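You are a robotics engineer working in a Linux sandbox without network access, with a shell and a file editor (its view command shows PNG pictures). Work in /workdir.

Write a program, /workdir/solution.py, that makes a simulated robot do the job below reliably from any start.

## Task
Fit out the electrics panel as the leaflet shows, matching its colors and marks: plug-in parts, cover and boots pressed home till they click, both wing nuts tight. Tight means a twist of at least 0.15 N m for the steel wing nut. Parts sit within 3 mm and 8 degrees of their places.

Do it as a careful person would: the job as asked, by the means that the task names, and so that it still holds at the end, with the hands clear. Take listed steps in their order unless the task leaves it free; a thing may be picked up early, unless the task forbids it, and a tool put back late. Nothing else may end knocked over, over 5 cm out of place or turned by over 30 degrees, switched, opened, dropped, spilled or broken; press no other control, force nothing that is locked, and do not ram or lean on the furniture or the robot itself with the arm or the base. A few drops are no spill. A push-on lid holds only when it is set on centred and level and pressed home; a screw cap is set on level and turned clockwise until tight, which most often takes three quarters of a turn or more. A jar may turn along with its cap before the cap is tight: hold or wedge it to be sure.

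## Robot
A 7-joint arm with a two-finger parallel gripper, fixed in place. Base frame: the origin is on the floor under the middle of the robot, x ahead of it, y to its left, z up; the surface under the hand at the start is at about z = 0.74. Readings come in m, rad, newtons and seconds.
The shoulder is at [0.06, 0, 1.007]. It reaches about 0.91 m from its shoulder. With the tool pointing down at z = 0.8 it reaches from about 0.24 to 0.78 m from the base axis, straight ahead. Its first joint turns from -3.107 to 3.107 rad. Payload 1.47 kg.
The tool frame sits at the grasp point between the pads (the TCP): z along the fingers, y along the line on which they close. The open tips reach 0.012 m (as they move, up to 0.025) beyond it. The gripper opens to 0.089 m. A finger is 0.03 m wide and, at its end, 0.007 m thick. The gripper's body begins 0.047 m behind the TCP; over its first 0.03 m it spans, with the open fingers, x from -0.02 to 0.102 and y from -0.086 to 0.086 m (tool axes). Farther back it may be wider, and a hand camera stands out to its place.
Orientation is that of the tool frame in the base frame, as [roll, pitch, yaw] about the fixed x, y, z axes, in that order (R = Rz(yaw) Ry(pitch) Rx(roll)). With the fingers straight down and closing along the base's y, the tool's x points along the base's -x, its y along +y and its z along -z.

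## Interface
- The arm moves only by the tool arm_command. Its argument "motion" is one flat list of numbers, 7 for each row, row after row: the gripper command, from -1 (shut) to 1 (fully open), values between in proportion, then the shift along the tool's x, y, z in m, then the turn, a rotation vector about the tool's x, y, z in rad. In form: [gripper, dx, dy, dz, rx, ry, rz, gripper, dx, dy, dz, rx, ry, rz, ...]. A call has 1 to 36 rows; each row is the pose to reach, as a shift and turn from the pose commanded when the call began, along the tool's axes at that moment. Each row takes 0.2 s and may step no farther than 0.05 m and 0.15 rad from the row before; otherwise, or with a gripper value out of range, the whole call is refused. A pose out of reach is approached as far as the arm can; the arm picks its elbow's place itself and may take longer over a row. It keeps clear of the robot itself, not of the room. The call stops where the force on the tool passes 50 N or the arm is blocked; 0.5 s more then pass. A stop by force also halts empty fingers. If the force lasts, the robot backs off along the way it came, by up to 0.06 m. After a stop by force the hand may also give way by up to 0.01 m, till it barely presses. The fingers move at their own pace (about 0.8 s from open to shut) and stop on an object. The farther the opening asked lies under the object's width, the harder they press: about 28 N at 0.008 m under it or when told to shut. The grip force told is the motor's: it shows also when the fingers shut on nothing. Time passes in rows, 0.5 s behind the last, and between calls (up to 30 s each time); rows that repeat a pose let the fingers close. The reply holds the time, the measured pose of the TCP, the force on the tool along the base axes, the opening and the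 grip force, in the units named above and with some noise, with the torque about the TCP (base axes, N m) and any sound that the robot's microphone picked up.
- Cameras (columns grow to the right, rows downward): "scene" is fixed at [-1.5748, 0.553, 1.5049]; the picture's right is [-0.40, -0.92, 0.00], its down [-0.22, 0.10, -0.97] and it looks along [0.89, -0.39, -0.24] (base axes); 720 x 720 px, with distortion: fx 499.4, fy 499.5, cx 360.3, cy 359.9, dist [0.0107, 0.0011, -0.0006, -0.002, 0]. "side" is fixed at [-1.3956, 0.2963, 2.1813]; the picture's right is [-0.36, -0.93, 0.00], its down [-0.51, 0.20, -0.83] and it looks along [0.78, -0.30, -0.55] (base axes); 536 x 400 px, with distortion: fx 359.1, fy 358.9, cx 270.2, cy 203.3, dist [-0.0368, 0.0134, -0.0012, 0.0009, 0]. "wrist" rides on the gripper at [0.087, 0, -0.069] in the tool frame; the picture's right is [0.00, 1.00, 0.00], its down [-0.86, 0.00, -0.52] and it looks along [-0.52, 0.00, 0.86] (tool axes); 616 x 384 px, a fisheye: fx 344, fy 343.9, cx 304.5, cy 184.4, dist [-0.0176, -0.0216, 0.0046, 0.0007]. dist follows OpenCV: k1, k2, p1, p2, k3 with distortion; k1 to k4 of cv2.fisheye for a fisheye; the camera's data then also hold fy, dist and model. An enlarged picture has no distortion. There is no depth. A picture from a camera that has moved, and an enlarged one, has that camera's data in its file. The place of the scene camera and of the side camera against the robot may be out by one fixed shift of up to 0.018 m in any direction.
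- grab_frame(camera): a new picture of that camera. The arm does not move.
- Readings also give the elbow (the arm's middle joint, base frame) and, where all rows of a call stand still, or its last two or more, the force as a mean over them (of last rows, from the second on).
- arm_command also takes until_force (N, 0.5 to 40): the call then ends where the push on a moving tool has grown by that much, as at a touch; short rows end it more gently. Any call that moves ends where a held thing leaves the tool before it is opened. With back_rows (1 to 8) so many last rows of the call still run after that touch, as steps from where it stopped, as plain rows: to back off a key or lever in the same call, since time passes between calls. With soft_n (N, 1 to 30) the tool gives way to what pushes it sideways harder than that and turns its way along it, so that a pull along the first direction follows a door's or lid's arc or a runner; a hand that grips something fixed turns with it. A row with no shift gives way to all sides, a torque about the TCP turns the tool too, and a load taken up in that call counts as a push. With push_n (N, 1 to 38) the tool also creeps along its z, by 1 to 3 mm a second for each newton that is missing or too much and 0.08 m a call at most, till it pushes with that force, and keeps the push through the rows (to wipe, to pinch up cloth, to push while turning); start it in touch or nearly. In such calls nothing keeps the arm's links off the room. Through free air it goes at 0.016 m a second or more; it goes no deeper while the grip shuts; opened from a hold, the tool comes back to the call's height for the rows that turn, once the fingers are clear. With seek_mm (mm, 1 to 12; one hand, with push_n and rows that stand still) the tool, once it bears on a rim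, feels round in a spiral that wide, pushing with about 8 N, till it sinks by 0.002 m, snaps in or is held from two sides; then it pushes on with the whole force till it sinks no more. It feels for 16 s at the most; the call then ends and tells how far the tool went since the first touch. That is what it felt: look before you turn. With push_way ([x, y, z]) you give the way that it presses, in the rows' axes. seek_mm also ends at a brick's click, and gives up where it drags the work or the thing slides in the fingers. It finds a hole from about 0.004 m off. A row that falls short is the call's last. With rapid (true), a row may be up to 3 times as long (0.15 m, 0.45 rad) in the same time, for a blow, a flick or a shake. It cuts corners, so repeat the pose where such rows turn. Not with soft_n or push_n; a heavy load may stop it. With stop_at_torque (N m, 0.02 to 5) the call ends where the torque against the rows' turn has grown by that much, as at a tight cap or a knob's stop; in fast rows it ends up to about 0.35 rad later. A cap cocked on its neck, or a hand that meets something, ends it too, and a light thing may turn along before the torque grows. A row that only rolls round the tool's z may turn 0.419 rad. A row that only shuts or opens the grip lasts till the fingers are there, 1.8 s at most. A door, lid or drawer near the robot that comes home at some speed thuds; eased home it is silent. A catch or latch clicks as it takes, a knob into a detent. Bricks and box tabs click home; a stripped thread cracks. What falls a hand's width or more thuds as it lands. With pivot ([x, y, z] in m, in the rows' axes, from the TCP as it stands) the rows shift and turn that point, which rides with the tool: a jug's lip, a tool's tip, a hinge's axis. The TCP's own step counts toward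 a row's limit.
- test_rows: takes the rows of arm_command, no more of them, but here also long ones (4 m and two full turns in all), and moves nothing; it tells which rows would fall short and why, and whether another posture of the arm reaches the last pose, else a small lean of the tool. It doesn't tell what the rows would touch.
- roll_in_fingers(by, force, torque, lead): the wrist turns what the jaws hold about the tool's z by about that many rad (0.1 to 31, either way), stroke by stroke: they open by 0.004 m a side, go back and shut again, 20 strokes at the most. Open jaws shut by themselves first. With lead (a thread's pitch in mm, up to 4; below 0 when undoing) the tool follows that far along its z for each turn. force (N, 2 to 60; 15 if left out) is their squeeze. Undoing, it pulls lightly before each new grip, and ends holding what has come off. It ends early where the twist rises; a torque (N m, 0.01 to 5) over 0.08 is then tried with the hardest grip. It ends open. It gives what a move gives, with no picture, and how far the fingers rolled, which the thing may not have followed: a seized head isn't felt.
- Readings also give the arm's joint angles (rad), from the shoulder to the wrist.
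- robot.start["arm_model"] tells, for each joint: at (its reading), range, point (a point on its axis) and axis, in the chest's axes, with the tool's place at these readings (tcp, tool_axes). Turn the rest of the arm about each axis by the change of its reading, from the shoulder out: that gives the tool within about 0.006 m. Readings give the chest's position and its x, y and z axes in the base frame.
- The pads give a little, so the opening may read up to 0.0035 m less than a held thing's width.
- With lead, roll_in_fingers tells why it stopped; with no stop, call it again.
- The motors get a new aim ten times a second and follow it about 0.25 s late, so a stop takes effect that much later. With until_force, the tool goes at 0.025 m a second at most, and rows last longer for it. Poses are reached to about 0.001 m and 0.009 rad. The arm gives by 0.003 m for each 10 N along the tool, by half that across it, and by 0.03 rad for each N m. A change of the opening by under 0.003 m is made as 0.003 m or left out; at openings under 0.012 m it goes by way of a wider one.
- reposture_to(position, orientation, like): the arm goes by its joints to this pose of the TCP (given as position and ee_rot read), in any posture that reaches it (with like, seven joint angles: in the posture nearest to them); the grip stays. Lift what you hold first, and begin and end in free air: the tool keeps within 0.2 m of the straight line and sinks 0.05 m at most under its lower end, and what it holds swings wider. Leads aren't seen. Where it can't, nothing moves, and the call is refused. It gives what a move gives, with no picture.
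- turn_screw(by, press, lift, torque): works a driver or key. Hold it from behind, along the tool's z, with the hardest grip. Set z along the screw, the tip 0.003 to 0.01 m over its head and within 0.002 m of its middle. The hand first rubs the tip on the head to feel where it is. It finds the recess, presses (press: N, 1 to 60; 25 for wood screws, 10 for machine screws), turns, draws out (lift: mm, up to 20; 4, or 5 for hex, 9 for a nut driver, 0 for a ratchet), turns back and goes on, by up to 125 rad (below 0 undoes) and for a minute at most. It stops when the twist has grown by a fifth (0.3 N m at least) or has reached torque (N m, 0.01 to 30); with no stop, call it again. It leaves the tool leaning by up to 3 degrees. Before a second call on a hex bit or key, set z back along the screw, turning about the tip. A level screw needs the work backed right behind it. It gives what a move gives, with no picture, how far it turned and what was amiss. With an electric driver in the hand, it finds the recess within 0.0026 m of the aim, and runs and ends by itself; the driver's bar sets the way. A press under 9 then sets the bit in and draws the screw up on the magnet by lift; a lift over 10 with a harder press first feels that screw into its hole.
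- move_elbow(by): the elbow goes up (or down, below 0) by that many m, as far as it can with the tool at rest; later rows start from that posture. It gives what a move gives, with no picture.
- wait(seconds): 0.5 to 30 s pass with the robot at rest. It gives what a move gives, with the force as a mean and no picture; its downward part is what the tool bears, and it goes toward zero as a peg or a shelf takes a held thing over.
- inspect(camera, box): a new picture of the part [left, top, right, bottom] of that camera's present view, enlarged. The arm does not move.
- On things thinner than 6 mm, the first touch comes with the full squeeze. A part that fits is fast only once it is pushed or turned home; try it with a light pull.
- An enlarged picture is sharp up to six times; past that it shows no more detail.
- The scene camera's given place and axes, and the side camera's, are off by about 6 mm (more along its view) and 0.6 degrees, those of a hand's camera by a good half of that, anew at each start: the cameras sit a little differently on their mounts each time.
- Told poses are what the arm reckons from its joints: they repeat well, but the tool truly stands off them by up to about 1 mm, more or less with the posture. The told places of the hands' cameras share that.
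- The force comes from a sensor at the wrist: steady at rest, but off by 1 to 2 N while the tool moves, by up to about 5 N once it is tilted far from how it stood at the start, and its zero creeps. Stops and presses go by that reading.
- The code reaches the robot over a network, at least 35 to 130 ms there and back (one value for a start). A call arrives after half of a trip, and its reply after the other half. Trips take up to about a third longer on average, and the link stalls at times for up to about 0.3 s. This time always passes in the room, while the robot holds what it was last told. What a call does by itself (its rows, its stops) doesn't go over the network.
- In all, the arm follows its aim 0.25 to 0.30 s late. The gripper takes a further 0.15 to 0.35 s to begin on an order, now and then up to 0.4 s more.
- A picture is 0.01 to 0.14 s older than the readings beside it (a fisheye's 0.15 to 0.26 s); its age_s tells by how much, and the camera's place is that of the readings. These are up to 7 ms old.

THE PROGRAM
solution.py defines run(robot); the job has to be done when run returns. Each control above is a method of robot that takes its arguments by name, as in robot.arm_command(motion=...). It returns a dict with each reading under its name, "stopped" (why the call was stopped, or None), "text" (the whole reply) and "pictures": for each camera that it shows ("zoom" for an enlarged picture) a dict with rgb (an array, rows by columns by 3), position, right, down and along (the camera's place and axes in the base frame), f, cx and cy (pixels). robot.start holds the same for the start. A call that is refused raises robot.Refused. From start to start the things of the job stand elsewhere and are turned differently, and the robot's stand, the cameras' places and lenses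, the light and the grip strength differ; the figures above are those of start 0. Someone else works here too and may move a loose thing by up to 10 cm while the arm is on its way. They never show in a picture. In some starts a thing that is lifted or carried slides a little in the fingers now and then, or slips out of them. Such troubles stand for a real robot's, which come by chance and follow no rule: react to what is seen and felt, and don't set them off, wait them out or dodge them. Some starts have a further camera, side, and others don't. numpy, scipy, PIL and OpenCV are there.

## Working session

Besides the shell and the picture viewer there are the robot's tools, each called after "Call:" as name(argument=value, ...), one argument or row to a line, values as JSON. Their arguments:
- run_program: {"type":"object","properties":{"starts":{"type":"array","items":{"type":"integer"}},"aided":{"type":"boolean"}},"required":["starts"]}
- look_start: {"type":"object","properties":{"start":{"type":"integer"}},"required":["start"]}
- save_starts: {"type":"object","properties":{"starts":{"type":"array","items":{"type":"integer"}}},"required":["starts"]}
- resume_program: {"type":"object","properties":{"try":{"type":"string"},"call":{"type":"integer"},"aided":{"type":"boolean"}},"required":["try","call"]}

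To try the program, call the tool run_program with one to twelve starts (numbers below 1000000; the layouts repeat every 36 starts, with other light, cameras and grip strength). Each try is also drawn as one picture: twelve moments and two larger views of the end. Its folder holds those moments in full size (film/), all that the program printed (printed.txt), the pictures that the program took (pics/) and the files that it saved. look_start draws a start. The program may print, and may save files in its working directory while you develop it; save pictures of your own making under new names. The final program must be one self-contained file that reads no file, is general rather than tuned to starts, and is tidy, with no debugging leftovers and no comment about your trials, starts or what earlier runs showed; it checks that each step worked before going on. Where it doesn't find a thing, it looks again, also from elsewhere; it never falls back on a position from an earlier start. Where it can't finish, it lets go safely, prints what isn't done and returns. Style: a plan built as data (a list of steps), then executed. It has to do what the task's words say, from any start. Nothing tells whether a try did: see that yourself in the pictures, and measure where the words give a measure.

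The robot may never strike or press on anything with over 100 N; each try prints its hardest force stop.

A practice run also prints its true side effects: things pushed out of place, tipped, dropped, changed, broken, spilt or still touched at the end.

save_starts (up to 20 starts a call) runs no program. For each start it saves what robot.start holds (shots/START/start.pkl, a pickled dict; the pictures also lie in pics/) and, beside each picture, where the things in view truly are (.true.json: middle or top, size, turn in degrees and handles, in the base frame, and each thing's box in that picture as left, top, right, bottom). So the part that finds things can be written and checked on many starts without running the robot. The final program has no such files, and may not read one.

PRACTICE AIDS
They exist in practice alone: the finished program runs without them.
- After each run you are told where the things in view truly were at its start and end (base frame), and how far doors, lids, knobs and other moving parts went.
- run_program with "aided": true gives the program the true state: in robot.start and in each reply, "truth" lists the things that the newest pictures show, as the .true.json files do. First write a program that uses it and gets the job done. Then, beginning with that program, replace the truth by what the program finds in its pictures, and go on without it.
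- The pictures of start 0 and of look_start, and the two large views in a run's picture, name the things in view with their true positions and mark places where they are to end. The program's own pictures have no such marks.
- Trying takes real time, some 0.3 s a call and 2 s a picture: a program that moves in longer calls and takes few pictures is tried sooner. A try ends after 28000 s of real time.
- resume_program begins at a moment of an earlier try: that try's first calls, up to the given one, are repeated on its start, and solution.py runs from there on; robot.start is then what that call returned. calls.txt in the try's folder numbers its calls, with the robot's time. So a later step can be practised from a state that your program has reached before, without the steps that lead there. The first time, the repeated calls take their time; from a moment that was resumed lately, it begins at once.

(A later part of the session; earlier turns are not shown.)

```bash
cd /workdir; cat src/60_hands.py src/65_wrench.py
```

```text
# ---------------------------------------------------------------- handling

MOST_PUSH = 45.0
PROBES = [(0, 0), (1.3, 0), (-1.3, 0), (0, 1.3), (0, -1.3), (2.4, 0.8), (-2.4, -0.8), (2.4, -0.8), (-2.4, 0.8)]


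class Hands:
    """Takes parts, puts them down and presses them home."""

    def __init__(self, bench, planner):
        self.bench, self.planner, self.arm = bench, planner, bench.arm
        self.load = self.seating = self.width = self.posture = None

    def take(self, thing, move):
        """Grips a part and lifts it."""
        arm, bench = self.arm, self.bench
        goal = thing.pose @ move.hold
        up = way_up(goal)
        arm.grip(move.width + 2 * PLAY)
        arm.travel(shift(HOVER * up) @ goal, bench.obstacles())
        view, others = bench.view(thing.middle(), thing.shape.radius + 6), bench.others(thing)
        poses = [fit(thing.shape, T, [view], (2, 2, 0.05, 0.2, 0.2, 3), (3, 2, 1, 0.6, 0.4), others)
                 for T in (thing.pose, align(thing.kind, thing.pose, view, 5, others))]
        merit, pose = ranked((rating(thing.kind, T, [view], others), T) for T in poses)[0]
        if merit < 0.7 * GLIMPSE:
            thing.lose()
            raise Trouble(f'the {thing.name} is not where it was')
        thing.pose, goal = pose, pose @ move.hold
        arm.line(shift((HOVER - 8) * up) @ goal)
        if arm.touch(goal, 6, step=5) > 2.5:
            raise Trouble(f'something is in the way of the fingers at the {thing.name}')
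        arm.grip(move.width - 10)
        self.load, self.width, self.posture = thing, move.width, arm.aim
        self.seating = self.centred(inverse(arm.pose) @ pose, move.hold)
        thing.lose()
        thing.handled, thing.enough = True, LIKELY
        arm.line(shift(HOVER * up) @ arm.aim, step=12)
        self.feel()

    @staticmethod
    def centred(seating, hold):
        """A part's pose in the hand once the jaws have squared it up."""
        off = seating @ hold
        return shift(off[:3, 3] * (1, 0, 1)) @ spin(rotvec(off)[1] * Y) @ inverse(hold)

    def holding(self):
        return max(self.width - 4, 1.2) < self.arm.gap < self.width + 2

    def feel(self):
        if not self.holding():
            raise Trouble(f'the {self.load.name} is not in the fingers')

    def sight(self, view, others):
        """Measures the held part anew: it sits as it was gripped, unless the view clearly shows that it has slid."""
        arm, kind = self.arm, KINDS.get(f'squeezed {self.load.name}', self.load.kind)
        pose, jaws = arm.pose @ self.seating, arm.pose[:3, 1]
        middle = carry(pose, kind.shape.middle)
        for shape, T in others:
            if np.linalg.norm(carry(T, shape.middle) - middle) < shape.radius + 120:
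                view.discount(shape, T, [(kind.shape, pose), *[other for other in others if other[1] is not T]])
        across = unit(cross(jaws, middle - view.eye))
        downs = [-way_up(arm.pose), arm.pose[:3, :3] @ self.posture[:3, :3].T @ -way_up(self.posture)]
        guesses = [(1.4, across, 0, 0, (0.5, 0.3, 0.03, 0.4, 0.15, 0.4))]
        guesses += [(1.2, down, slide, 0, (2, 0.3, 0.2, 0.4, 0.5, 0.4)) for down in downs for slide in (2, 4, 6, 8)]
        guesses += [(1.0, way, slide, turn, (3, 0.3, 2, 0.4, 8, 0.4)) for turn in (-12, 0, 12)
                    for way, slide in [(downs[0], 5), *itertools.product([across], (-6, -3, 0, 3, 6))]]
        guesses = guesses[:1] if kind.elusive else guesses
        poses = [fit(kind.shape, shift(middle + slide * way) @ spin(turn * DEG * jaws) @ shift(-middle) @ pose, [view], slack,
                     (2.5, 1.6, 1, 0.6, 0.4, 0.3)[odds > 1:], others, frame(way, cross(way, jaws))[:3, :3])
                 for odds, way, slide, turn, slack in guesses]
        merits = np.array([odds * rating(kind, T, [view], others, 0.2) for (odds, *_), T in zip(guesses, poses)])
        if merits.max() > 0.15:
            self.seating = inverse(arm.pose) @ poses[merits.argmax()]

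    def carry_to(self, target):
        self.arm.travel(target @ inverse(self.seating), self.bench.obstacles(), [moved(self.load.shape.cases, self.seating)])
        self.feel()

    def bring(self, target, height, anchor):
        """Carries the part to above a pose, measures it and what it is to go on, and gives the pose as seen from there."""
        arm, bench, thing = self.arm, self.bench, self.load
        self.carry_to(raised(target, height))
        site = carry(target, thing.shape.middle)
        views = [bench.view([site + height * Z, site], thing.shape.radius + 4)]
        if self.width != thing.kind.firm:
            self.sight(views[0], bench.others())
        if anchor is None:
            return target
        views.append(bench.view(site, 70))
        others = bench.others(anchor) + [(thing.shape, arm.pose @ self.seating)]
        seen = fit(anchor.shape, anchor.pose, views, (1, 1, 0.08, 0.05, 0.05, 0.15), (2, 1.4, 1, 0.6, 0.4, 0.3), others)
        if rating(anchor.kind, seen, views, others) < 0.25 and not anchor.fixed:
            anchor.lose()
            raise Trouble(f'the {anchor.name} is not where it was')
        return seen @ inverse(anchor.pose) @ target

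    def lower(self, target, start, end, force):
        """Lowers the part from one height above a pose toward another; tells at which height it met resistance."""
        self.arm.line(raised(target, start) @ inverse(self.seating))
        height = end + self.arm.touch(raised(target, end) @ inverse(self.seating), force, 1.0 + force / 6)
        self.load.last = raised(target, min(height, start - 5))
        self.feel()
        return height

    def enter(self, seat, anchor, depth, inside, end, force, taken=lambda: True):
        """Leads the part into a seat that begins `depth` above home, feeling round till it is below `inside` and taken.

        Where the part has slid in the fingers, the way in shows by being clearly lower than the rim.
        """
        seen, self.arm.sounds = self.bring(seat, depth + 9, anchor), []
        camera = spin(heading(self.arm.camera()[:3, 3] - seen[:3, 3]) * Z)
        probes, felt = PROBES[:None if anchor.fixed else 5], {}
        while probes:
            probe = probes.pop(0)
            height = self.lower(shift(carry(camera, (*probe, 0))) @ seen, depth + 3, end, force)
            if height < inside and taken():
                return seen
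            self.arm.line(raised(self.arm.aim, max(depth + 7 - height, 3)))
            felt[probe] = height
            best = min(felt, key=felt.get)
            if inside <= felt[best] < min(max(felt.values()) - 3, inside + 2):
                inside, probes = felt[best] + 0.8, [best] + probes
        raise Trouble(f'the {self.load.name} does not go in')

    def release(self, play):
        arm, thing = self.arm, self.load
        thing.pose, thing.enough, self.load = arm.pose @ self.seating, GLIMPSE, None
        arm.grip(self.width + 2 * play)
        arm.line(shift(HOVER * way_up(arm.aim)) @ arm.aim, step=12)

    def lay(self, spot):
        """Puts the part down at a halt."""
        thing = self.load
        if spot.anchor is not None and spot.anchor.name == 'rack':
            self.enter(spot.pose, spot.anchor, 6.6, 3.5, -1.5, 3)
        else:
            self.lower(self.bring(spot.pose, 14, spot.anchor), 6, -2, 3)
        self.release(PLAY)
        thing.pose = spot.pose

    def drag(self, thing, move):
        """Slides a part along with a fingertip, bearing on it lightly if the tip has come down on its top."""
        arm = self.arm
        arm.grip(move.gap)
        arm.travel(raised(move.hand, HOVER), self.bench.obstacles())
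        arm.line(raised(move.hand, 18))
        if arm.touch(move.hand, 3) > 1.5:
            arm.line(raised(arm.aim, -1.8))
        arm.touch(shift(move.way) @ arm.aim, 15, step=5)
        thing.pose, thing.enough = shift(move.way) @ thing.pose, LIKELY
        arm.line(shift(-2 * unit(move.way)) @ arm.aim)
        arm.line(raised(arm.aim, HOVER), step=12)

    def relocate(self, thing, move):
        """Brings a part to a halt, and finds out how it has come to lie there."""
        if isinstance(move, Drag):
            self.drag(thing, move)
        else:
            self.take(thing, move)
            self.lay(move.spot)
        self.bench.locate(thing)

    def press(self, thing, seat):
        """Presses on the top of a part with shut fingers; tells whether it clicked or lies at home."""
        arm, bench = self.arm, self.bench
        top, obstacles = carry(seat, thing.shape.hull[:, 2].max() * Z), bench.obstacles(thing)
        goals = [hand_pose(top + fingertip(2) * Z, heading(seat[:3, 0]) + k * np.pi / 2, lean * DEG)
                 for lean in (0, 10, -10) for k in range(4)]
        goal = next((T for T in goals if clearance(moved(hand_boxes(2), T), obstacles)[0] > 0.5
                     and arm.chain.reaches(raised(T, HOVER), T)), None)
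        if goal is None:
            raise Trouble(f'there is no way to press the {thing.name}')
        arm.grip(0)
        arm.travel(raised(goal, 24), bench.obstacles())
        arm.line(raised(goal, 16))
        proud = arm.touch(raised(goal, -3), 4) - 3
        if not -2 < proud < 10:
            raise Trouble(f'the {thing.name} does not stand in its seat')
        clicked = arm.push(goal[2, 3] - 2.5, MOST_PUSH)
        arm.line(raised(goal, HOVER))
        return clicked or proud < 1

    def recover(self):
        """Gets the hand empty and clear of things."""
        arm, thing = self.arm, self.load
        arm.aim = arm.pose
        if thing is not None and thing.fixed:
            return self.release(RELEASE)
        if thing is not None:
            thing.haunts.insert(0, arm.pose[:3, 3])
        if arm.pose[2, 3] < self.bench.table() + 170:
            arm.line(shift(HOVER * way_up(arm.aim)) @ arm.aim, step=12)
        if thing is not None and arm.gripping():
            self.set_aside()
        self.load = None

    def set_aside(self):
        """Puts down whatever is in the fingers, where there is room."""
        arm, thing = self.arm, self.load
        for place in self.planner.clearings(thing):
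            pose = spin(heading(place[:3, 0]) * Z) @ self.posture @ self.seating
            hull = carry(pose, thing.shape.hull)
            target = shift(place[:3, 3] - np.r_[hull[:, :2].mean(0), hull[:, 2].min()]) @ pose
            hand = raised(target, 25) @ inverse(self.seating)
            if arm.chain.reaches(hand) and clearance(moved(hand_boxes(89), hand), self.bench.obstacles())[0] > 3:
                try:
                    arm.travel(hand, self.bench.obstacles(), [moved(thing.shape.cases, self.seating, 5.0)])
                except Trouble:
                    if arm.gripping():
                        continue
                break
        if not arm.gripping():
            return thing.haunts.insert(0, arm.pose[:3, 3])
        arm.touch(raised(arm.aim, self.bench.table() - arm.aim[2, 3]), 4, step=3)
        self.width = arm.gap
        self.release(PLAY)
        thing.enough = LIKELY
        thing.lose()

    def withdraw(self):
        """Leaves the hand empty and well above the work."""
        arm = self.arm
        self.recover()
        arm.line(arm.chain.above(arm.aim, self.bench.table() + 260, arm.joints)[0], step=30)


PITCH, THREAD, STROKE_END = 1 / (2 * np.pi), 5.0, 2.6
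NUT_HOLD = frame(X, -Z, (0, 0, 11 + fingertip(2.9)))


class Wrench:
    """Turns a wing nut that the fingers hold by its wings."""

    def __init__(self, hands):
        self.hands, self.arm = hands, hands.arm

    def wound_back(self, poses, hold):
        """That pose of the nut at which the wrist has most room to go clockwise."""
        postures = [self.arm.chain.solve(T @ hold) for T in poses]
        return poses[np.argmin([np.inf if q is None else (q[6] + STROKE_END) % (2 * np.pi) for q in postures])]

    def grasp(self, nut):
        """Takes hold of a nut that is on its rod."""
        arm, hands = self.arm, self.hands
        goal = self.wound_back(nut.kind.twins(nut.pose), NUT_HOLD) @ NUT_HOLD
        arm.grip(16)
        arm.travel(raised(goal, HOVER), hands.bench.obstacles())
        arm.line(raised(goal, 12))
        if arm.touch(goal, 6, step=4) > 2.5:
            raise Trouble('something is in the way of the fingers at the wing nut')
        arm.grip(0)
        hands.load, hands.width, hands.seating = nut, nut.kind.firm, inverse(NUT_HOLD)
        hands.feel()

    def room(self):
        """How far the wrist may still turn, after a new grip if it is near its end."""
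        arm, hands = self.arm, self.hands
        if arm.joints[6] > STROKE_END - 0.8:
            axis = ((arm.aim + arm.pose) / 2 @ hands.seating)[:2, 3]
            arm.grip(46)
            arm.line(frame(arm.aim[:3, 0], -Z, np.r_[axis, (arm.aim @ hands.seating)[2, 3]] + NUT_HOLD[:3, 3]))
            hands.seating = inverse(NUT_HOLD)
            if not arm.twist(-np.pi, 0, 0.35, 0.4):
                raise Trouble('the open fingers have caught on something')
            arm.grip(0)
            hands.feel()
        return STROKE_END - arm.joints[6]

    def start(self):
        """Turns the nut that rests on its rod; tells whether a light pull shows that the thread has taken it."""
        arm = self.arm
        start, angle = raised(arm.aim, -1.5), STROKE_END - arm.joints[6]
        for _ in range(2):
            arm.line(start)
            if not arm.twist(angle, PITCH * angle, 0.25, 0.25):
                raise Trouble('the wing nut binds on its rod')
            before = arm.pose[2, 3]
            arm.line(raised(arm.aim, 5), rest=3)
            self.hands.feel()
            if arm.pose[2, 3] - before < 0.8:
                arm.line(raised(arm.aim, -3.5))
                return True
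            arm.twist(-angle, 0, 0.3, 0.25)
        return False

    def run_down(self, seat, spare):
        """Spins a nut that has just taken its thread down to a little above its seat."""
        arm, hands = self.arm, self.hands
        pose, angle = arm.aim @ hands.seating, (THREAD - spare) / PITCH
        hands.seating = inverse(arm.aim) @ raised(pose, seat[2, 3] + THREAD - pose[2, 3])
        while angle > 0.1:
            stroke = min(angle, self.room())
            if not arm.twist(stroke, PITCH * stroke, 0.26, 0.25):
                return
            angle -= stroke

    def tighten(self, torque):
        """Turns the nut slowly until, at rest, it bears this twist."""
        arm = self.arm
        for _ in range(16):
            stroke = self.room()
            arm.rest()
            if arm.torque[2] < torque / 2 and arm.twist(stroke, PITCH * stroke, 0.07, torque / 2):
                continue
            for _ in range(8):
                arm.line(arm.aim @ spin(0.05 * Z), rest=2)
                if arm.torque[2] > torque:
                    return
        raise Trouble('the wing nut does not come tight')
```

```bash
cd /workdir; cat src/70_plan.py src/80_run.py; cat src/40_arm.py
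```

```text
# ---------------------------------------------------------------- the job

# Parts that lie on or against the panel are moved off it while it is still bare.
Clear = collections.namedtuple('Clear', 'parts')
# A part's seat is given in the frame of what it goes on. It meets that `depth` above home, has surely
# entered below `inside`, and is let go no higher than `proud`.
Fit = collections.namedtuple('Fit', 'part on seat depth inside proud finish')
# A nut is turned until it bears the torque, then undone by an angle.
Tighten = collections.namedtuple('Tighten', 'part on seat torque undo')

FAR_ROD, NEAR_ROD = (70, 95, 103), (-70, 95, 103)
SMALL_PARTS = ['red boot', 'black boot', *[f'{colour} fuse' for colour in FUSES]]
PLAN = [
    Clear([*SMALL_PARTS, 'wing nut']),
    Fit('ignition unit', 'panel', (58, -59, DECK), 8, 7.5, 3, 'press'),
    *[Fit('relay', 'panel', (-6, 11 - 45 * k, DECK), 11, 9, 4, 'press') for k in range(3)],
    Fit('flasher', 'panel', (-6, -124, DECK), 11, 9, 4, 'press'),
    *[Fit(f'{colour} fuse', 'panel', (-62, -12 - 19 * k, DECK), 6.6, 8, 0, 'push') for k, colour in enumerate(FUSES)],
    Fit('cover', 'panel', (-62, -59.5, 17), 21, 9.3, 1, 'press'),
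    Fit('pad', 'panel', (0, 95, 6), 15.5, 10, 7, 'set'),
    Fit('battery', 'panel', (0, 95, 12), 9.5, 4, -1, 'set'),
    Fit('bar', 'panel', (0, 95, 97), 14, 4, 0, 'set'),
    # One nut alone would tip the bar, so both are run down first and then tightened in turn.
    Fit('wing nut', 'panel', FAR_ROD, 10, 9, 0, 'screw'),
    Fit('wing nut', 'panel', NEAR_ROD, 10, 9, 0, 'screw'),
    Tighten('wing nut', 'panel', NEAR_ROD, 0.3, 1.5),
    *[Tighten('wing nut', 'panel', rod, 0.35, 0) for rod in (FAR_ROD, NEAR_ROD, FAR_ROD)],
    Fit('red boot', 'battery', (38, -18.8, 85), 8, 7.5, 0, 'press'),
    Fit('black boot', 'battery', (-38, -18.8, 85), 8, 7.5, 0, 'press'),
]
SEARCH_ORDER = [['pad', 'rack', 'battery'], ['bar', 'ignition unit'], ['cover', 'flasher'], ['cradle', *['relay'] * 3],
                SMALL_PARTS, ['wing nut'] * 2]
TRIES, HOPS = 8, 6


class Job:
    def __init__(self, robot):
        self.arm = Arm(robot)
        self.bench = Bench(self.arm)
        self.planner = Planner(self.bench)
        self.hands = Hands(self.bench, self.planner)
        self.wrench = Wrench(self.hands)
        self.mishaps = (Trouble, robot.Refused, ArithmeticError, LookupError, ValueError)

    def persist(self, action, *arguments, tries=TRIES):
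        """Does something, beginning anew with an empty hand each time it goes wrong."""
        for attempt in range(tries):
            self.planner.whim = min(0.5 * attempt, 2.0)
            try:
                return action(*arguments)
            except self.mishaps as mishap:
                print(f'trying again: {mishap}')
                self.hands.recover()
        raise Trouble(f'it went wrong {tries} times')

    def prepare(self):
        self.bench.find_panel()
        self.bench.calibrate()
        self.bench.survey(SEARCH_ORDER)

    def crowds(self, thing):
        """Whether a part lies on the panel, or so near that fitted parts would bar the way to it."""
        x, y, _ = carry(inverse(self.bench.panel.pose), thing.middle())
        return abs(x) < (135 if y > 30 else 112) and -163 < y < 180

    def clear(self, thing):
        self.bench.locate(thing)
        for _ in range(HOPS):
            if not self.crowds(thing):
                return
            self.hands.relocate(thing, self.planner.aside(thing))

    def seat(self, step):
        return self.bench.named(step.on).pose @ shift(step.seat)

    def height(self, thing, step):
        """How high a part stands in its seat, or infinity if it is not in it."""
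        offset = inverse(self.seat(step)) @ thing.pose
        turned = 0 if step.finish == 'screw' else min(np.linalg.norm(rotvec(T)) for T in thing.kind.twins(offset))
        square = np.hypot(*offset[:2, 3]) < 2.6 and offset[2, 2] > np.cos(8 * DEG) and turned < 9 * DEG
        return offset[2, 3] if square else np.inf

    def fetch(self, thing, step):
        """Gets a part into the hand, with a grip that serves to fit it; gives the seat that goes with this grip."""
        bench, planner, hands = self.bench, self.planner, self.hands
        for _ in range(HOPS):
            goals = planner.seats(thing, raised(self.seat(step), step.proud), bench.named(step.on))
            move = planner.next_move(thing, goals)
            if isinstance(move, Move) and move.spot in goals:
                hands.take(thing, move)
                return raised(move.spot.pose, -step.proud)
            hands.relocate(thing, move)
        raise Trouble(f'the {thing.name} does not come into the right grip')

    def insert(self, thing, step):
        """Leads a part into its seat and keeps hold of it; gives the seat as seen from there."""
        seat, way_in = self.fetch(thing, step), (self.bench.named(step.on), step.depth, step.inside, step.proud, 8)
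        if step.finish != 'screw':
            return self.hands.enter(seat, *way_in)
        seat = self.wrench.wound_back([seat @ spin(k * 15 * DEG * Z) for k in range(24)], inverse(self.hands.seating))
        return self.hands.enter(seat, *way_in, self.wrench.start)

    def resume(self, thing, step):
        """Goes on with a part that was found standing in its seat; gives that seat."""
        thing.enough = SURE
        if step.finish == 'screw':
            self.wrench.grasp(thing)
            if not self.wrench.start():
                raise Trouble('the wing nut does not take its thread')
        return self.seat(step)

    def fit(self, thing, step):
        bench, hands, arm = self.bench, self.hands, self.arm
        if thing.fixed:
            return
        if thing.name.endswith('fuse'):
            bench.locate(bench.named('rack'))
        bench.locate(thing)
        arm.sounds = []
        seated = self.height(thing, step) < (2.5 if step.finish == 'set' else min(step.inside, step.depth))
        seat = self.resume(thing, step) if seated and not thing.jammed else self.insert(thing, step)
        if step.finish == 'screw':
            thing.fixed = True
            self.wrench.run_down(seat, 1.3)
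            return hands.release(RELEASE)
        if hands.load and step.finish == 'push':
            arm.push(arm.pose[2, 3] - 3.5, MOST_PUSH)
        if hands.load:
            hands.release(RELEASE)
        thing.pose = seat
        if step.finish == 'set':
            home = bench.examine(thing) > SURE and abs(self.height(thing, step)) < 2.5
        else:
            home = arm.clicked() or hands.press(thing, seat)
        thing.fixed, thing.jammed = home, not home
        if not home:
            raise Trouble(f'the {thing.name} is not home')

    def tighten(self, step):
        nut = min((thing for thing in self.bench.known() if thing.name == step.part),
                  key=lambda thing: apart(thing.pose, self.seat(step))[0])
        self.wrench.grasp(nut)
        self.wrench.tighten(step.torque)
        if step.undo:
            self.arm.twist(-step.undo, -PITCH * step.undo, 0.2, 2.0)
        self.hands.release(RELEASE)

    def do(self, step):
        if isinstance(step, Clear):
            for thing in self.bench.known():
                if thing.name in step.parts and self.crowds(thing):
                    with contextlib.suppress(Trouble):
                        self.persist(self.clear, thing, tries=3)
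            return
        if isinstance(step, Tighten):
            return self.persist(self.tighten, step)
        thing = next(thing for thing in self.bench.things if thing.name == step.part and not thing.fixed)
        self.persist(self.fit, thing, step)


def describe(step):
    if isinstance(step, Clear):
        return 'clear the panel'
    return f'{"tighten" if isinstance(step, Tighten) else "fit"} the {step.part}'


def run(robot):
    job, steps = Job(robot), list(PLAN)
    try:
        job.persist(job.prepare)
        while steps:
            job.do(steps[0])
            steps.pop(0)
    except job.mishaps as mishap:
        print(f'giving up: {mishap}')
    with contextlib.suppress(*job.mishaps):
        job.hands.withdraw()
    print(f'not done: {", ".join(map(describe, steps))}' if steps else 'the panel is fitted out')


# ---------------------------------------------------------------- the arm

LENS = shift(87, 0, -69) @ spin(-0.5428 * Y) @ spin(90 * DEG * Z)
TABLE, MAST, LEAST_BEND = 740.0, np.array([-95.0, 160.0]), 0.62


def hand_pose(point, face, lean=0.0):
    """The tool at a point with its camera on the side `face` and its fingers pointing that way by `lean`."""
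    return frame(level(face), -Z, point) @ spin(lean * Y)


class Chain:
    """The arm's kinematics."""

    def __init__(self, start):
        model = start['arm_model']
        axes, origin = np.array(start['chest axes']).T, np.array(start['chest position']) * 1000
        self.zero = np.array(model['at'])
        self.bounds = np.array(model['range']) + np.outer([0.12] * 6 + [0.27], (1, -1))
        self.bounds[3, 0] = LEAST_BEND
        self.points = np.array(model['point']) * 1000 @ axes.T + origin
        self.axes = unit(model['axis']) @ axes.T
        self.tool = shift(axes @ np.array(model['tcp']) * 1000 + origin)
        self.tool[:3, :3] = Rotation.from_matrix(axes @ np.array(model['tool_axes']).T).as_matrix()

    def forward(self, q):
        T, points, axes = np.eye(4), [], []
        for point, axis, angle in zip(self.points, self.axes, q - self.zero):
            points.append(carry(T, point))
            axes.append(T[:3, :3] @ axis)
            joint = spin(axis * angle)
            joint[:3, 3] = point - joint[:3, :3] @ point
            T = T @ joint
        return T @ self.tool, np.array(points), np.array(axes)

    def converge(self, goal, q, bounds, pull=0.0):
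        """The posture within bounds that comes nearest to a pose, and whether it gets there."""
        pull, settled = np.diag([0, 0, 2e-4, 0, 1e-5, 0, 0]) * pull, False
        for _ in range(40):
            T, points, axes = self.forward(q)
            error = np.r_[(goal[:3, 3] - T[:3, 3]) / 300, cv2.Rodrigues(goal[:3, :3] @ T[:3, :3].T)[0].ravel()]
            if settled:
                break
            J = np.hstack([cross(axes, T[:3, 3] - points) / 300, axes]).T
            for _ in range(2):
                step = np.linalg.solve(J.T @ J + pull + 1e-3 * np.eye(7), J.T @ error - pull @ q)
                J = J * ~np.where(step > 0, q >= bounds[:, 1], q <= bounds[:, 0])
            before, q = q, np.clip(q + step / max(1.0, np.abs(step).max() / 0.5), *bounds.T)
            settled = np.abs(q - before).max() < 0.005
        return q, np.linalg.norm(error) < 0.004 and self.free(points)

    def solve(self, goal, near=None):
        """Joint angles with the elbow up (or near given ones) and every joint well inside its range, or None."""
        wrist = carry(goal, (0, 0, -250)) - self.points[0]
        if np.linalg.norm(wrist) > 790:
            return None
        if near is None:
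            near = np.array([heading(wrist), 0.2, 0, 1.4, 0, 1.2, 0])
            near = self.converge(goal, near, np.vstack([self.bounds[:6], (-9, 9)]), 1.0)[0]
            near[6] = (near[6] + np.pi) % (2 * np.pi) - np.pi
        q, there = self.converge(goal, np.clip(near, *self.bounds.T), self.bounds)
        return q if there else None

    def reaches(self, *poses):
        """Whether the arm gets to all these poses with its elbow well up, and in much the same posture."""
        postures = list(itertools.takewhile(lambda q: q is not None and abs(q[2]) < 0.45, map(self.solve, poses)))
        return len(postures) == len(poses) and np.ptp(postures, axis=0).max() < 0.9

    @staticmethod
    def free(points):
        """Whether the elbow keeps clear of the camera mast on the robot's stand, and the wrist of the things on the table."""
        return np.linalg.norm(points[3, :2] - MAST) > 85 and points[5, 2] > TABLE + 150

    def above(self, T, height, near):
        """A pose at a height over another, drawn toward the middle of the arm's reach if need be, and its posture."""
        outward = (T[:3, 3] - self.points[0]) * (1, 1, 0)
        inward = unit(outward) * np.sign(450 - np.linalg.norm(outward))
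        rise = max(height - T[2, 3], 0)
        for share in (0, 0.3, 0.6, 1) if rise else (0,):
            pose = shift(rise * Z + share * min(rise, 150) * inward) @ T
            posture = self.solve(pose, near)
            if posture is not None:
                return pose, posture
        return T, near

    def swing(self, first, last, depth=2):
        """Postures that lead from one to another without the tool sagging or swinging wide."""
        A, B, M = (self.forward(q)[0] for q in (first, last, (first + last) / 2))
        off = M[:3, 3] - (A[:3, 3] + B[:3, 3]) / 2
        if depth and (not -25 < off[2] < 50 or np.linalg.norm(off) > 120):
            middle = self.solve(shift(-off[2] * Z) @ M, (first + last) / 2)
            if middle is not None:
                return self.swing(first, middle, depth - 1) + self.swing(middle, last, depth - 1)
        return [last]


class Trouble(Exception):
    """A step didn't go as planned."""


class Arm:
    """Moves the tool to poses and takes pictures."""

    def __init__(self, robot):
        self.robot, self.chain = robot, Chain(robot.start)
        self.mount, self.sounds = np.eye(4), []
        self.lens = robot.start['pictures']['wrist']
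        self.read(robot.start)
        self.aim, self.opening, self.seat = self.pose, self.gap, inverse(self.pose) @ camera_pose(self.lens)

    def read(self, reply):
        self.reply, self.still = reply, False
        self.pose = shift(np.array(reply['position']) * 1000)
        self.pose[:3, :3] = Rotation.from_euler('xyz', reply['ee_rot']).as_matrix()
        self.gap, self.force = reply['finger_gap'] * 1000, np.array(reply['ft_force'])
        self.torque, self.joints = np.array(reply['torque']), np.array(reply['joint angles'])
        self.sounds += [line for line in reply['text'].splitlines() if line.startswith('heard')]

    def clicked(self):
        return any(word in sound for sound in self.sounds for word in ('snap', 'click'))

    def send(self, poses, **options):
        """Goes through poses; tells whether it came to the end of them."""
        grip = float(np.clip(self.opening / 44.4 - 1, -1, 1))
        for chunk in (poses[first:first + 36] for first in range(0, len(poses), 36)):
            rows = [inverse(self.aim) @ T for T in chunk]
            motion = [float(value) for T in rows for value in (grip, *T[:3, 3] / 1000, *rotvec(T))]
            self.read(self.robot.arm_command(motion=motion, **options))
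            if self.reply['stopped'] or 'out of reach' in self.reply['text']:
                self.aim = self.pose
                return False
            self.aim = chunk[-1]
        return True

    def line(self, goal, step=20.0, turn=0.1, rest=0, **options):
        return self.send(between(self.aim, goal, step, turn) + [goal] * rest, **options)

    def touch(self, goal, force, step=2.5):
        """Goes straight toward a pose until something resists; tells how far short of it the tool is."""
        way, lag = unit(goal[:3, 3] - self.aim[:3, 3]), self.aim[:3, 3] - self.pose[:3, 3]
        start, goal = (shift(lag - (lag @ way) * way) @ T for T in (self.aim, goal))
        self.send(between(start, goal, step, 0.1), until_force=force)
        short = (goal[:3, 3] - self.pose[:3, 3]) @ way
        if self.reply['stopped']:
            self.aim = shift(-short * way) @ goal
        return short

    def push(self, floor, limit):
        """Bears straight down till there is a click, the force is at its limit or the tool is at the floor."""
        self.rest()
        start, zero = self.aim, self.force
        while not self.clicked() and self.pose[2, 3] > floor and (self.force - zero)[2] < limit - 2:
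            force = self.force - zero
            ease = np.clip(force[:2] / 7, -1, 1) * (force[2] > 4)
            if not self.line(shift(*ease, -np.clip((limit - force[2]) / 3.5, 1.2, 2.4)) @ self.aim, rest=1):
                break
        self.rest()
        self.line(shift((self.pose[2, 3] - start[2, 3]) * Z) @ start)
        return self.clicked()

    def twist(self, angle, descent, step, torque):
        """Rolls the tool along a thread; tells whether it came to the end before the torque grew too much."""
        start, shares = self.aim, np.linspace(0, 1, 2 + int(abs(angle) / step))[1:]
        return self.send([start @ shift(k * descent * Z) @ spin(k * angle * Z) for k in shares], stop_at_torque=torque)

    def grip(self, opening):
        if opening != self.opening:
            self.opening = opening
            self.send([self.aim] * 2)

    def gripping(self):
        return self.gap > max(self.opening, 0) + 1.3

    def route(self, goal, obstacles, load):
        """The lowest free way to a pose: where to rise to, and the postures from there."""
        chain, hand = self.chain, joined([hand_boxes(round(self.gap)), *load])
        posture = chain.solve(goal)
        for room, height in itertools.product((12, 4), TABLE + np.array([0, 60, 90, 130, 180, 240, 320, 400])):
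            if posture is None:
                break
            (start, first), (end, last) = chain.above(self.aim, height, self.joints), chain.above(goal, height, posture)
            stops = chain.swing(first, last)
            way = (chain.forward(q) for a, b in zip([first] + stops, stops)
                   for q in np.linspace(a, b, 2 + int(abs(b - a).max() / 0.07)))
            slants = [T for A, B in ((self.aim, start), (goal, end)) if np.linalg.norm((A - B)[:2, 3]) > 1
                      for T in between(A, B, 12, 1)]
            if all(chain.free(points) and clearance(moved(hand, T), obstacles, horizon=13)[0] > room for T, points, _ in way) \
                    and all(clearance(moved(hand, T), obstacles)[0] > 2 for T in slants):
                return start, stops
        raise Trouble('there is no free way')

    def travel(self, goal, obstacles, load=()):
        distance, angle = apart(self.aim, goal)
        if distance > 8 or angle > 0.15:
            start, stops = self.route(goal, obstacles, load)
            if start[2, 3] > self.aim[2, 3] + 1:
                self.line(start, step=30)
                self.confirm(start)
            for posture in stops:
                self.reposture(posture, goal)
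        if not np.allclose(self.aim, goal, atol=1e-3):
            self.line(goal, step=30)
            self.confirm(goal)

    def reposture(self, posture, goal, depth=2):
        """Goes to a posture by the joints, in two legs where the arm won't do it in one."""
        T = self.chain.forward(posture)[0]
        T = goal if apart(T, goal)[0] < 5 else T
        try:
            self.read(self.robot.reposture_to(position=(T[:3, 3] / 1000).tolist(), like=posture.tolist(),
                                              orientation=Rotation.from_matrix(T[:3, :3]).as_euler('xyz').tolist()))
        except self.robot.Refused as refusal:
            if not depth:
                raise Trouble(f'the arm refused a move ({refusal})')
            for leg in ((self.joints + posture) / 2, posture):
                self.reposture(leg, goal, depth - 1)
        self.aim = T
        self.confirm(T)

    def confirm(self, goal):
        distance, angle = apart(self.pose, goal)
        if distance > 6 or angle > 0.06 or self.reply['stopped']:
            self.aim = self.pose
            raise Trouble(f'the arm fell short ({self.reply["stopped"]})')

    def rest(self):
        if not self.still:
            self.read(self.robot.wait(seconds=0.5))
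            self.still = True

    def camera(self):
        return self.pose @ self.seat @ self.mount

    def pixel(self, points):
        """Where points lie in the wrist camera's fisheye picture."""
        local = carry(inverse(self.camera()), points)
        angle = np.arctan2(np.linalg.norm(local[..., :2], axis=-1), local[..., 2])
        bent = angle * np.polyval([*self.lens['dist'][::-1], 1], angle ** 2)
        return unit(local[..., :2]) * bent[..., None] * self.lens['f'] + (self.lens['cx'], self.lens['cy'])

    def picture(self, points, margin=0.0):
        """An enlarged picture that holds these points."""
        self.rest()
        points = np.atleast_2d(points)
        pixels = self.pixel(points)
        margin *= self.lens['f'] / np.linalg.norm(points.mean(0) - self.camera()[:3, 3])
        size = np.array(self.lens['rgb'].shape[1::-1])
        low = np.clip(pixels.min(0) - margin, 0, size - 20)
        high = np.clip(pixels.max(0) + margin, low + 20, size)
        return self.robot.inspect(camera='wrist', box=[float(v) for v in (*low, *high)])['pictures']['zoom']


def between(A, B, step, turn):
    """Poses from A to B, without A."""
    distance, angle = apart(A, B)
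    count = max(1, int(np.ceil(max(distance / step, angle / turn))))
    way, twist = B[:3, 3] - A[:3, 3], rotvec(inverse(A) @ B)
    return [shift(way * k / count) @ A @ spin(twist * k / count) for k in range(1, count + 1)]
```

```bash
cd /workdir; cp -r src src_bak10; cat xr.py; cat dev.py | head -80; cat ev.sh sum.sh; ls runs/052_start152 | head -20
```

```text
# dev harness: logging, overlays, snapshots
import pickle,time,base64,traceback,sys,resource
np.set_printoptions(precision=2,suppress=True,linewidth=200)
class Dev:
    limit=5000; calls=0; views=[]; n=0; job=None; t0=0; lines=[]; all={}
def log(*a):
    with open('log.txt','a') as f: f.write(' '.join(map(str,a))+'\n')
def show(T): return 'p%s r%s'%(T[:3,3].round(1),(Rotation.from_matrix(T[:3,:3]).as_euler('xyz')/DEG).round(1))
def local(T):
    P=Dev.job.bench.panel.pose
    return T if P is None else inverse(P)@T
def desc(T): return 'L%d%s'%(round(np.arccos(np.clip(-T[2,2],-1,1))/DEG),'u' if T[2,0]>0.02 else 'd' if T[2,0]<-0.02 else '')+(' R%d'%(np.arcsin(T[2,1])/DEG) if abs(T[2,1])>0.05 else '')
class Proxy:
    def __init__(s,robot,start): s.r=robot; s.Refused=robot.Refused; s.start=start
    def __getattr__(s,n):
        def f(**k):
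            if time.time()-Dev.t0>Dev.limit: raise TimeoutError('dev time limit')
            try: o=getattr(s.r,n)(**k)
            except s.Refused as e:
                log('   REFUSED',n,e,Dev.job.arm.joints.round(2),np.round(k.get('like',0),2)); raise
            Dev.calls+=1
            if n=='inspect':
                Dev.truth=o.get('truth')
                for t in Dev.truth or (): Dev.all[t['name'],tuple(t['centre'])]=t
            if n!='inspect' and (n!='wait' or 'heard' in o['text']) and Dev.job:
                p=carry(local(np.eye(4)),np.array(o['position'])*1000); kk={a:b for a,b in k.items() if a not in('motion','position','orientation','like')}
                snd=' '.join(l for l in o['text'].split('\n') if l.startswith('heard'))
                log('   #%d t%.0f %s%s %s p%s F%s M%s g%.1f %s %s'%(Dev.calls,o['t'],n[:3],len(k.get('motion',()))//7 or '',kk or '',p.round(1),np.round(o['ft_force'],1),np.round(o['torque'],2),o['finger_gap']*1000,str(o['stopped'] or '').replace('the force on the tool changed by as much as was asked','FORCE').split('; the commanded')[0][:140],snd))
                with open('text.txt','a') as g: g.write('# %d %s\n'%(Dev.calls,o['text']))
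            return o
        return f
_rating=rating
def rating(kind,T,views,others=(),play=0.8):
    m=_rating(kind,T,views,others,play)
    for v in views:
        fits=v.__dict__.setdefault('fits',{})
        if m>=fits.get(id(kind),(-1,))[0]: fits[id(kind)]=(m,kind,T,others)
    return m
_view=Bench.view
def view(self,points,margin):
    flush(True); v=_view(self,points,margin); v.no=Dev.calls; v.tool=self.arm.pose; v.gap=self.arm.gap; Dev.views.append(v); return v
Bench.view=view
def flush(dead=False):
    names={id(k):n for n,k in KINDS.items()}; keep=[]
    for v in Dev.views:
        if dead and sys.getrefcount(v)>3: keep.append(v); continue
        im=np.ascontiguousarray(v.rgb.astype(np.uint8)[:,:,::-1]); tx=[]
        for m,kind,T,others in getattr(v,'fits',{}).values():
            p,px,n,o=v.edges(kind.shape,T,others); tx.append('%s %.2f'%(names[id(kind)][:9],m))
            for q,k in zip(px,o): cv2.circle(im,tuple(np.round(q*8).astype(int)),8,(255,0,255) if k else (0,255,0),-1,cv2.LINE_AA,3)
        im=im[::-1,::-1].copy(); cv2.putText(im,'; '.join(tx[:3]),(3,im.shape[0]-8),0,0.6,(0,255,255),2)
        cv2.imwrite('v%04d.jpg'%v.no,im,[cv2.IMWRITE_JPEG_QUALITY,90])
        pickle.dump(dict(rgb=v.rgb.astype(np.uint8),position=v.told[:3,3]/1000,right=v.told[:3,0],down=v.told[:3,1],along=v.told[:3,2],f=v.focal,cx=v.centre[0],cy=v.centre[1],tool=v.tool,gap=v.gap,fits=[(m,names[id(k)],T) for m,k,T,o in getattr(v,'fits',{}).values()]),open('v%04d.pkl'%v.no,'wb'))
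    Dev.views=keep
def brief(x):
    if isinstance(x,Thing): return x.name+(' '+show(local(x.pose)) if x.pose is not None else '')
    if isinstance(x,Move): return 'move %.1f w%.0f -> %s %s'%(x.cost,x.width,desc(x.spot.pose@x.hold),show(local(x.spot.pose))) if x.spot else 'NO MOVE'
    if isinstance(x,Drag): return 'drag %s %s g%d way %s'%(desc(x.hand),show(local(x.hand)),x.gap,(x.way@Dev.job.bench.panel.pose[:3,:3]).round())
    if isinstance(x,np.ndarray) and x.shape==(4,4): return show(local(x))
    if isinstance(x,(Fit,Tighten)): return x.part
    if isinstance(x,Spot): return 'spot'
    if isinstance(x,tuple): return '('+', '.join(map(brief,x))+')'
    if isinstance(x,list): return '[%d]'%len(x)
    if isinstance(x,(float,np.floating)): return '%.2f'%x
    return str(x)[:60]
NAMES={'battery pad':'pad','small battery':'battery','hold-down bar':'bar','steel wing nut':'wing nut','red terminal boot':'red boot','black terminal boot':'black boot','fuse cover':'cover','pad rest':'rest','unit rest':'cradle','fuse strip':'rack'}
def true(thing,T):
    m=carry(T,thing.shape.middle); c=[t for t in getattr(Dev,'truth',None) or () if NAMES.get(t['name'],t['name'])==thing.name]
    if not c: return ''
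    t=min(c,key=lambda t:np.linalg.norm(np.array(t['centre'])*1000-m)); return 'TRUE%s tilt%s'%((np.array(t['centre'])*1000-m).round(1),t['tilt'])
def trace(cls,names):
    for n in names.split():
        if not hasattr(cls,n): continue
        def w(self,*a,_f=getattr(cls,n),_n=n,**k):
            before=[x.name if isinstance(x,Thing) else '' for x in a[:1]]; h=Dev.job.hands; s0=h.seating; t=time.process_time()
            try: o=_f(self,*a,**k)
            except Trouble as e:
                log(_n,'TROUBLE',e); raise
            ex=''
            if _n=='examine': ex=show(local(a[0].pose))
            if _n=='take': ex='pick '+desc(Dev.job.arm.pose)
            if _n=='bring': c=a[0]; ex='in-hand change '+show(shift(carry(h.seating,h.load.shape.middle)-carry(s0,h.load.shape.middle))@spin(rotvec(h.seating@inverse(s0))))
            if _n=='bring': ex+=' '+true(h.load,Dev.job.arm.pose@h.seating)
            if _n=='examine': ex+=' '+true(a[0],a[0].pose)
            log('%s(%s) -> %s %s cpu%.1f'%(_n,', '.join(before),brief(o),ex,time.process_time()-t))
            if _n in('take','bring'): snapshot(_n)
            return o
        setattr(cls,n,w)
trace(Bench,'examine search overlook'); trace(Planner,'next_move aside'); trace(Hands,'take bring lower press recover drag'); trace(Wrench,'start tighten')
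def snapshot(tag=''):
    j=Dev.job; a=j.arm; h=j.hands; flush()
    st={k:v for k,v in a.robot.start.items() if k!='pictures' and k!='truth'}
    st['pictures']={'wrist':dict(a.lens,rgb=None)}
    pickle.dump(dict(start=st,mount=a.mount,opening=a.opening,aim=a.aim,tint=j.bench.tint,things=[(t.name,t.pose,t.fixed) for t in j.bench.things],calls=Dev.calls,
        hands=(j.bench.things.index(h.load) if h.load else None,h.seating,h.width),posture=h.posture,truth=Dev.all,handled=[t.handled for t in j.bench.things]),open('state%d.pkl'%Dev.calls,'wb'))
    if tag not in('take','bring'): log('=== snapshot',Dev.calls,tag,'t %.0f real %.0f cpu %.0f MB %.0f'%(a.reply['t'],time.time()-Dev.t0,time.process_time(),resource.getrusage(0).ru_maxrss/1e3))
def begin(robot):
    Dev.t0=time.time()
    if not STATE:
        Dev.job=Job(Proxy(robot,robot.start)); return Dev.job
    S=pickle.loads(base64.b64decode(STATE)); S['start']['pictures']['wrist']['rgb']=np.zeros((384,616,3),np.uint8)
    j=Dev.job=Job(Proxy(robot,S['start'])); a=j.arm; b=j.bench; Dev.calls=S['calls']
    a.read(robot.start); a.aim=S.get('aim',a.pose); a.mount,a.opening,b.tint=S['mount'],S['opening'],S['tint']
    b.things=[]
    for n,T,f in S['things']:
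        t=Thing(n,T); t.fixed=t.handled=f; b.things.append(t)
    for t,f in zip(b.things,S.get('handled',())): t.handled=f; t.enough=LIKELY if f else SURE
    b.panel=b.things[0]; k,j.hands.seating,j.hands.width=S['hands']; j.hands.load=None if k is None else b.things[k]; j.hands.posture=S.get('posture')
    return j
def run(robot):
    j=begin(robot)
    try: script(j)
    except Exception: log(traceback.format_exc())
    try: snapshot('end')
    except Exception: log(traceback.format_exc())
Job.persist.__kwdefaults__['tries']=4
def steps(j,ks):
    for k in ks:
        try: j.do(PLAN[k])
        except Trouble as e: log('STEP FAILED',k,PLAN[k][0],e); return
        snapshot('after step %d %s'%(k,PLAN[k][0]))
def prep(j):
    j.persist(j.prepare); snapshot('prepared'); Dev.truth=list(Dev.all.values()); log('    mount',show(j.arm.mount),show(j.bench.panel.pose))
    for t in j.bench.things: log('   ',brief(t),true(t,t.pose) if t.pose is not None else 'MISSING')
def whole(j):
    prep(j)
    steps(j,range(len(PLAN)))
    j.hands.withdraw()
def print(*a):
    log('PRINT',*a)
    if sys.exc_info()[0] not in(None,Trouble): log('CRASH',traceback.format_exc())
import glob,pickle,sys,time
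for _f in sorted(glob.glob('/workdir/src/[0-9]*.py')): exec(compile(open(_f).read(),_f,'exec'))
np.set_printoptions(precision=2,suppress=True,linewidth=160)
def load(f): return pickle.load(open(f,'rb'))
def overlay(v,items,others=(),gain=1):
    im=np.ascontiguousarray((255*(v.rgb/255)**(1/gain)).astype(np.uint8)[:,:,::-1])
    for shape,T in items:
        p,px,n,o=v.edges(shape,T,others)
        for q,k in zip(px,o): cv2.circle(im,tuple(np.round(q*8).astype(int)),9,(255,0,255) if k else (0,255,0),-1,cv2.LINE_AA,3)
    return im
def sheet(ims,cols,out='/workdir/m.png',sc=1,rot=False):
    ims=[cv2.resize(i[::-1,::-1] if rot else i,None,fx=sc,fy=sc,interpolation=cv2.INTER_AREA) for i in ims]
    H=max(i.shape[0] for i in ims); W=max(i.shape[1] for i in ims)
    M=np.zeros((-(-len(ims)//cols)*H,cols*W,3),np.uint8)
    for k,i in enumerate(ims): M[k//cols*H:k//cols*H+i.shape[0],k%cols*W:k%cols*W+i.shape[1]]=i
    cv2.imwrite(out,M)
def show(T): return 'p=%s r=%s'%(T[:3,3].round(2),(Rotation.from_matrix(T[:3,:3]).as_euler('xyz')/DEG).round(2))
def refine_dims(build,D,free,groups,reaches=(3,2,1,0.6,0.4,0.3,0.3),slack=(1,1,1,.5,.5,.5),others=()):
    """groups: list of [views,T]; returns dims"""
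    D=dict(D); nd=len(free); ng=len(groups)
    drift=np.zeros(nd+6*ng)
    prior=np.diag(np.r_[[1/2.**2]*nd,np.tile(1/(np.array(slack)*[1,1,1,DEG,DEG,DEG])**2,ng)])
    for reach in reaches:
        S=build(**D); Sp=[build(**{**D,k:D[k]+1e-4}) for k in free]; B=[]
        for g,(views,T) in enumerate(groups):
            mid=carry(T,S.middle)
            for v in views:
                p,r,o,w=match_edges(v,S,T,reach,others)
                if not len(p): continue
                J=np.zeros((len(p),nd+6*ng))
                for k,s in enumerate(Sp):
                    q=v.edges(s,T,others)[0]
                    if len(q)==len(p): J[:,k]=((q-p)*r).sum(1)/1e-4
                J[:,nd+6*g:nd+6*g+6]=np.hstack([r,np.cross(p-mid,r)]); B.append((J,o,w))
        J,o,w=joined(B); st=robust_step(J,o,w,reach,prior,drift); drift+=st
        for k,n in enumerate(free): D[n]+=st[k]
        for g in range(ng):
            s=st[nd+6*g:nd+6*g+6]; T=groups[g][1]; mid=carry(T,S.middle); groups[g][1]=shift(mid+s[:3])@spin(s[3:])@shift(-mid)@T
    print({k:round(float(D[k]),2) for k in free},'rms %.3f'%np.sqrt(np.average(np.minimum((o-J@st)**2,.09),weights=w)))
    return D
NAMES={'battery pad':'pad','small battery':'battery','hold-down bar':'bar','steel wing nut':'wing nut','red terminal boot':'red boot','black terminal boot':'black boot','fuse cover':'cover','pad rest':'rest','unit rest':'cradle','fuse strip':'rack'}
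ALL=['pad','rack','battery','bar','ignition unit','rest','cover','flasher','cradle']+['relay']*3+['red boot','black boot']+[c+' fuse' for c in('green','red','yellow','beige','blue','white')]+['wing nut']*2
def survey(run):
    D=load(run+'/survey.pkl'); st=int(run.split('start')[1])%36
    a=Arm(type('R',(),dict(start=load(f'/workdir/shots/{st}/start.pkl')))); b=Bench(a); b.panel.pose=D['panel']; a.mount=D['mount']
    V=[View(P,D['mount'],[(hand_shape(round(P['gap'])),P['tool'])]) for P in D['log']]
    b.tint=np.median([v.tint for v in V[7:17]],0); b.tints=[v.tint for v in V]
    for v in V: v.tint=b.tint
    from tr import truth
    tr={}
    for t in D['truth']+truth(st): tr[(NAMES.get(t['name'],t['name']),tuple(t['centre']))]=t
    return D,b,V,tr
def state(f):
    S=load(f); S['start']['pictures']['wrist']['rgb']=np.zeros((384,616,3),np.uint8)
    j=Job(type('R',(),dict(start=S['start'],Refused=KeyError))); a,b=j.arm,j.bench; a.mount,a.opening,b.tint=S['mount'],S['opening'],S['tint']
    b.things=[]
    for n,T,fx in S['things']:
        t=Thing(n,T); t.fixed=fx; b.things.append(t)
    for t,f in zip(b.things,S.get('handled',())): t.handled=f
    b.panel=b.things[0]; k,j.hands.seating,j.hands.width=S['hands']; j.hands.load=None if k is None else b.things[k]
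    return j
def loadview(f,j):
    P=load(f); v=View(P,j.arm.mount,[(hand_shape(round(P['gap'])),P['tool'])],j.bench.tint); v.fits=P['fits']; v.tool=P['tool']; return v
#!/bin/bash
# ev.sh RUN [from] : events only
sed -n "/${2:-prepared}/,\$p" /workdir/runs/$1*/log.txt | grep -v -E '^(    |   #|PRINT)' | sed -E 's/ +/ /g; s/\[ /[/g; s/ cpu[0-9.]+//; s/-> None//' | cut -c1-${3:-150}
#!/bin/bash
# sum.sh RUN : troubles and ends of each start
for d in /workdir/runs/$1_*; do echo "## $(basename $d) $(grep 'snapshot.* end' $d/log.txt | cut -c13-)"; awk '/^=== snapshot/{for(i=1;i<=NF;i++) if($i=="step") st=$(i+1)+1; n=$3} /^PRINT trying|STEP FAILED|Error|passed its limit|thud|crack/{sub(/PRINT trying again: /,""); if($0~/^   #/){print "  s" st+0, $1, ($0~/limit/?"FORCE STOP":"") , substr($0,index($0,"heard")>0?index($0,"heard"):length($0))} else print "  s" st+0 " (from " n "): " substr($0,1,120)}' $d/log.txt; done
calls.txt
film
film.png
log.txt
pics
printed.txt
solution.py
state105.pkl
state110.pkl
state1155.pkl
state120.pkl
state134.pkl
state140.pkl
state157.pkl
state171.pkl
state178.pkl
state200.pkl
state215.pkl
state221.pkl
state241.pkl
```

```bash
cd /workdir; grep -n -i "cover" runs/052_start152/log.txt | cut -c1-220 | head -70
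```

```text
35:examine(cover) -> 0.35 p[-149.5 -316.7   -9.2] r[0.1 0.1 0. ]  cpu0.8
46:    cover p[-149.5 -316.7   -9.2] r[0.1 0.1 0. ] 
482:recover() -> None  cpu0.0
554:recover() -> None  cpu0.1
831:examine(cover) -> 0.36 p[-149.8 -316.9   -9.6] r[0.1 0.1 0.2]  cpu0.8
832:aside TROUBLE there is no way to grip the cover
833:next_move TROUBLE there is no way to grip the cover
834:PRINT trying again: there is no way to grip the cover
835:recover() -> None  cpu0.0
838:examine(cover) -> 0.37 p[-150.  -316.7   -9.6] r[0.1 0.1 0.2]  cpu0.8
841:search(cover) -> [7]  cpu1.3
844:examine(cover) -> 0.31 p[-149.9 -302.7   -9.5] r[0.1 0.1 0.2]  cpu0.8
847:examine(cover) -> 0.36 p[-150.5 -256.2   -9.6] r[0.1 0.1 0.2]  cpu0.7
850:examine(cover) -> 0.20 p[-149.2 -313.9   -8.6] r[0.1 0.1 0.9]  cpu0.6
865:examine(cover) -> 0.35 p[-150.  -256.3   -9.7] r[0.1 0.1 0.2]  cpu0.8
866:aside TROUBLE there is no way to grip the cover
867:next_move TROUBLE there is no way to grip the cover
868:PRINT trying again: there is no way to grip the cover
869:recover() -> None  cpu0.0
872:examine(cover) -> 0.35 p[-150.2 -256.2   -9.6] r[0.1 0.1 0.2]  cpu0.8
875:search(cover) -> [7]  cpu1.4
890:examine(cover) -> 0.37 p[-150.5 -256.1   -9.6] r[0.1 0.1 0.2]  cpu0.8
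891:aside TROUBLE there is no way to grip the cover
892:next_move TROUBLE there is no way to grip the cover
893:PRINT trying again: there is no way to grip the cover
894:recover() -> None  cpu0.0
897:examine(cover) -> 0.36 p[-150.1 -255.9   -9.3] r[0.1 0.1 0.2]  cpu0.7
900:search(cover) -> [7]  cpu1.2
912:aside TROUBLE there is no way to grip the cover
913:next_move TROUBLE there is no way to grip the cover
914:PRINT trying again: there is no way to grip the cover
915:recover() -> None  cpu0.0
916:STEP FAILED 12 cover it went wrong 4 times
917:recover() -> None  cpu0.0
```

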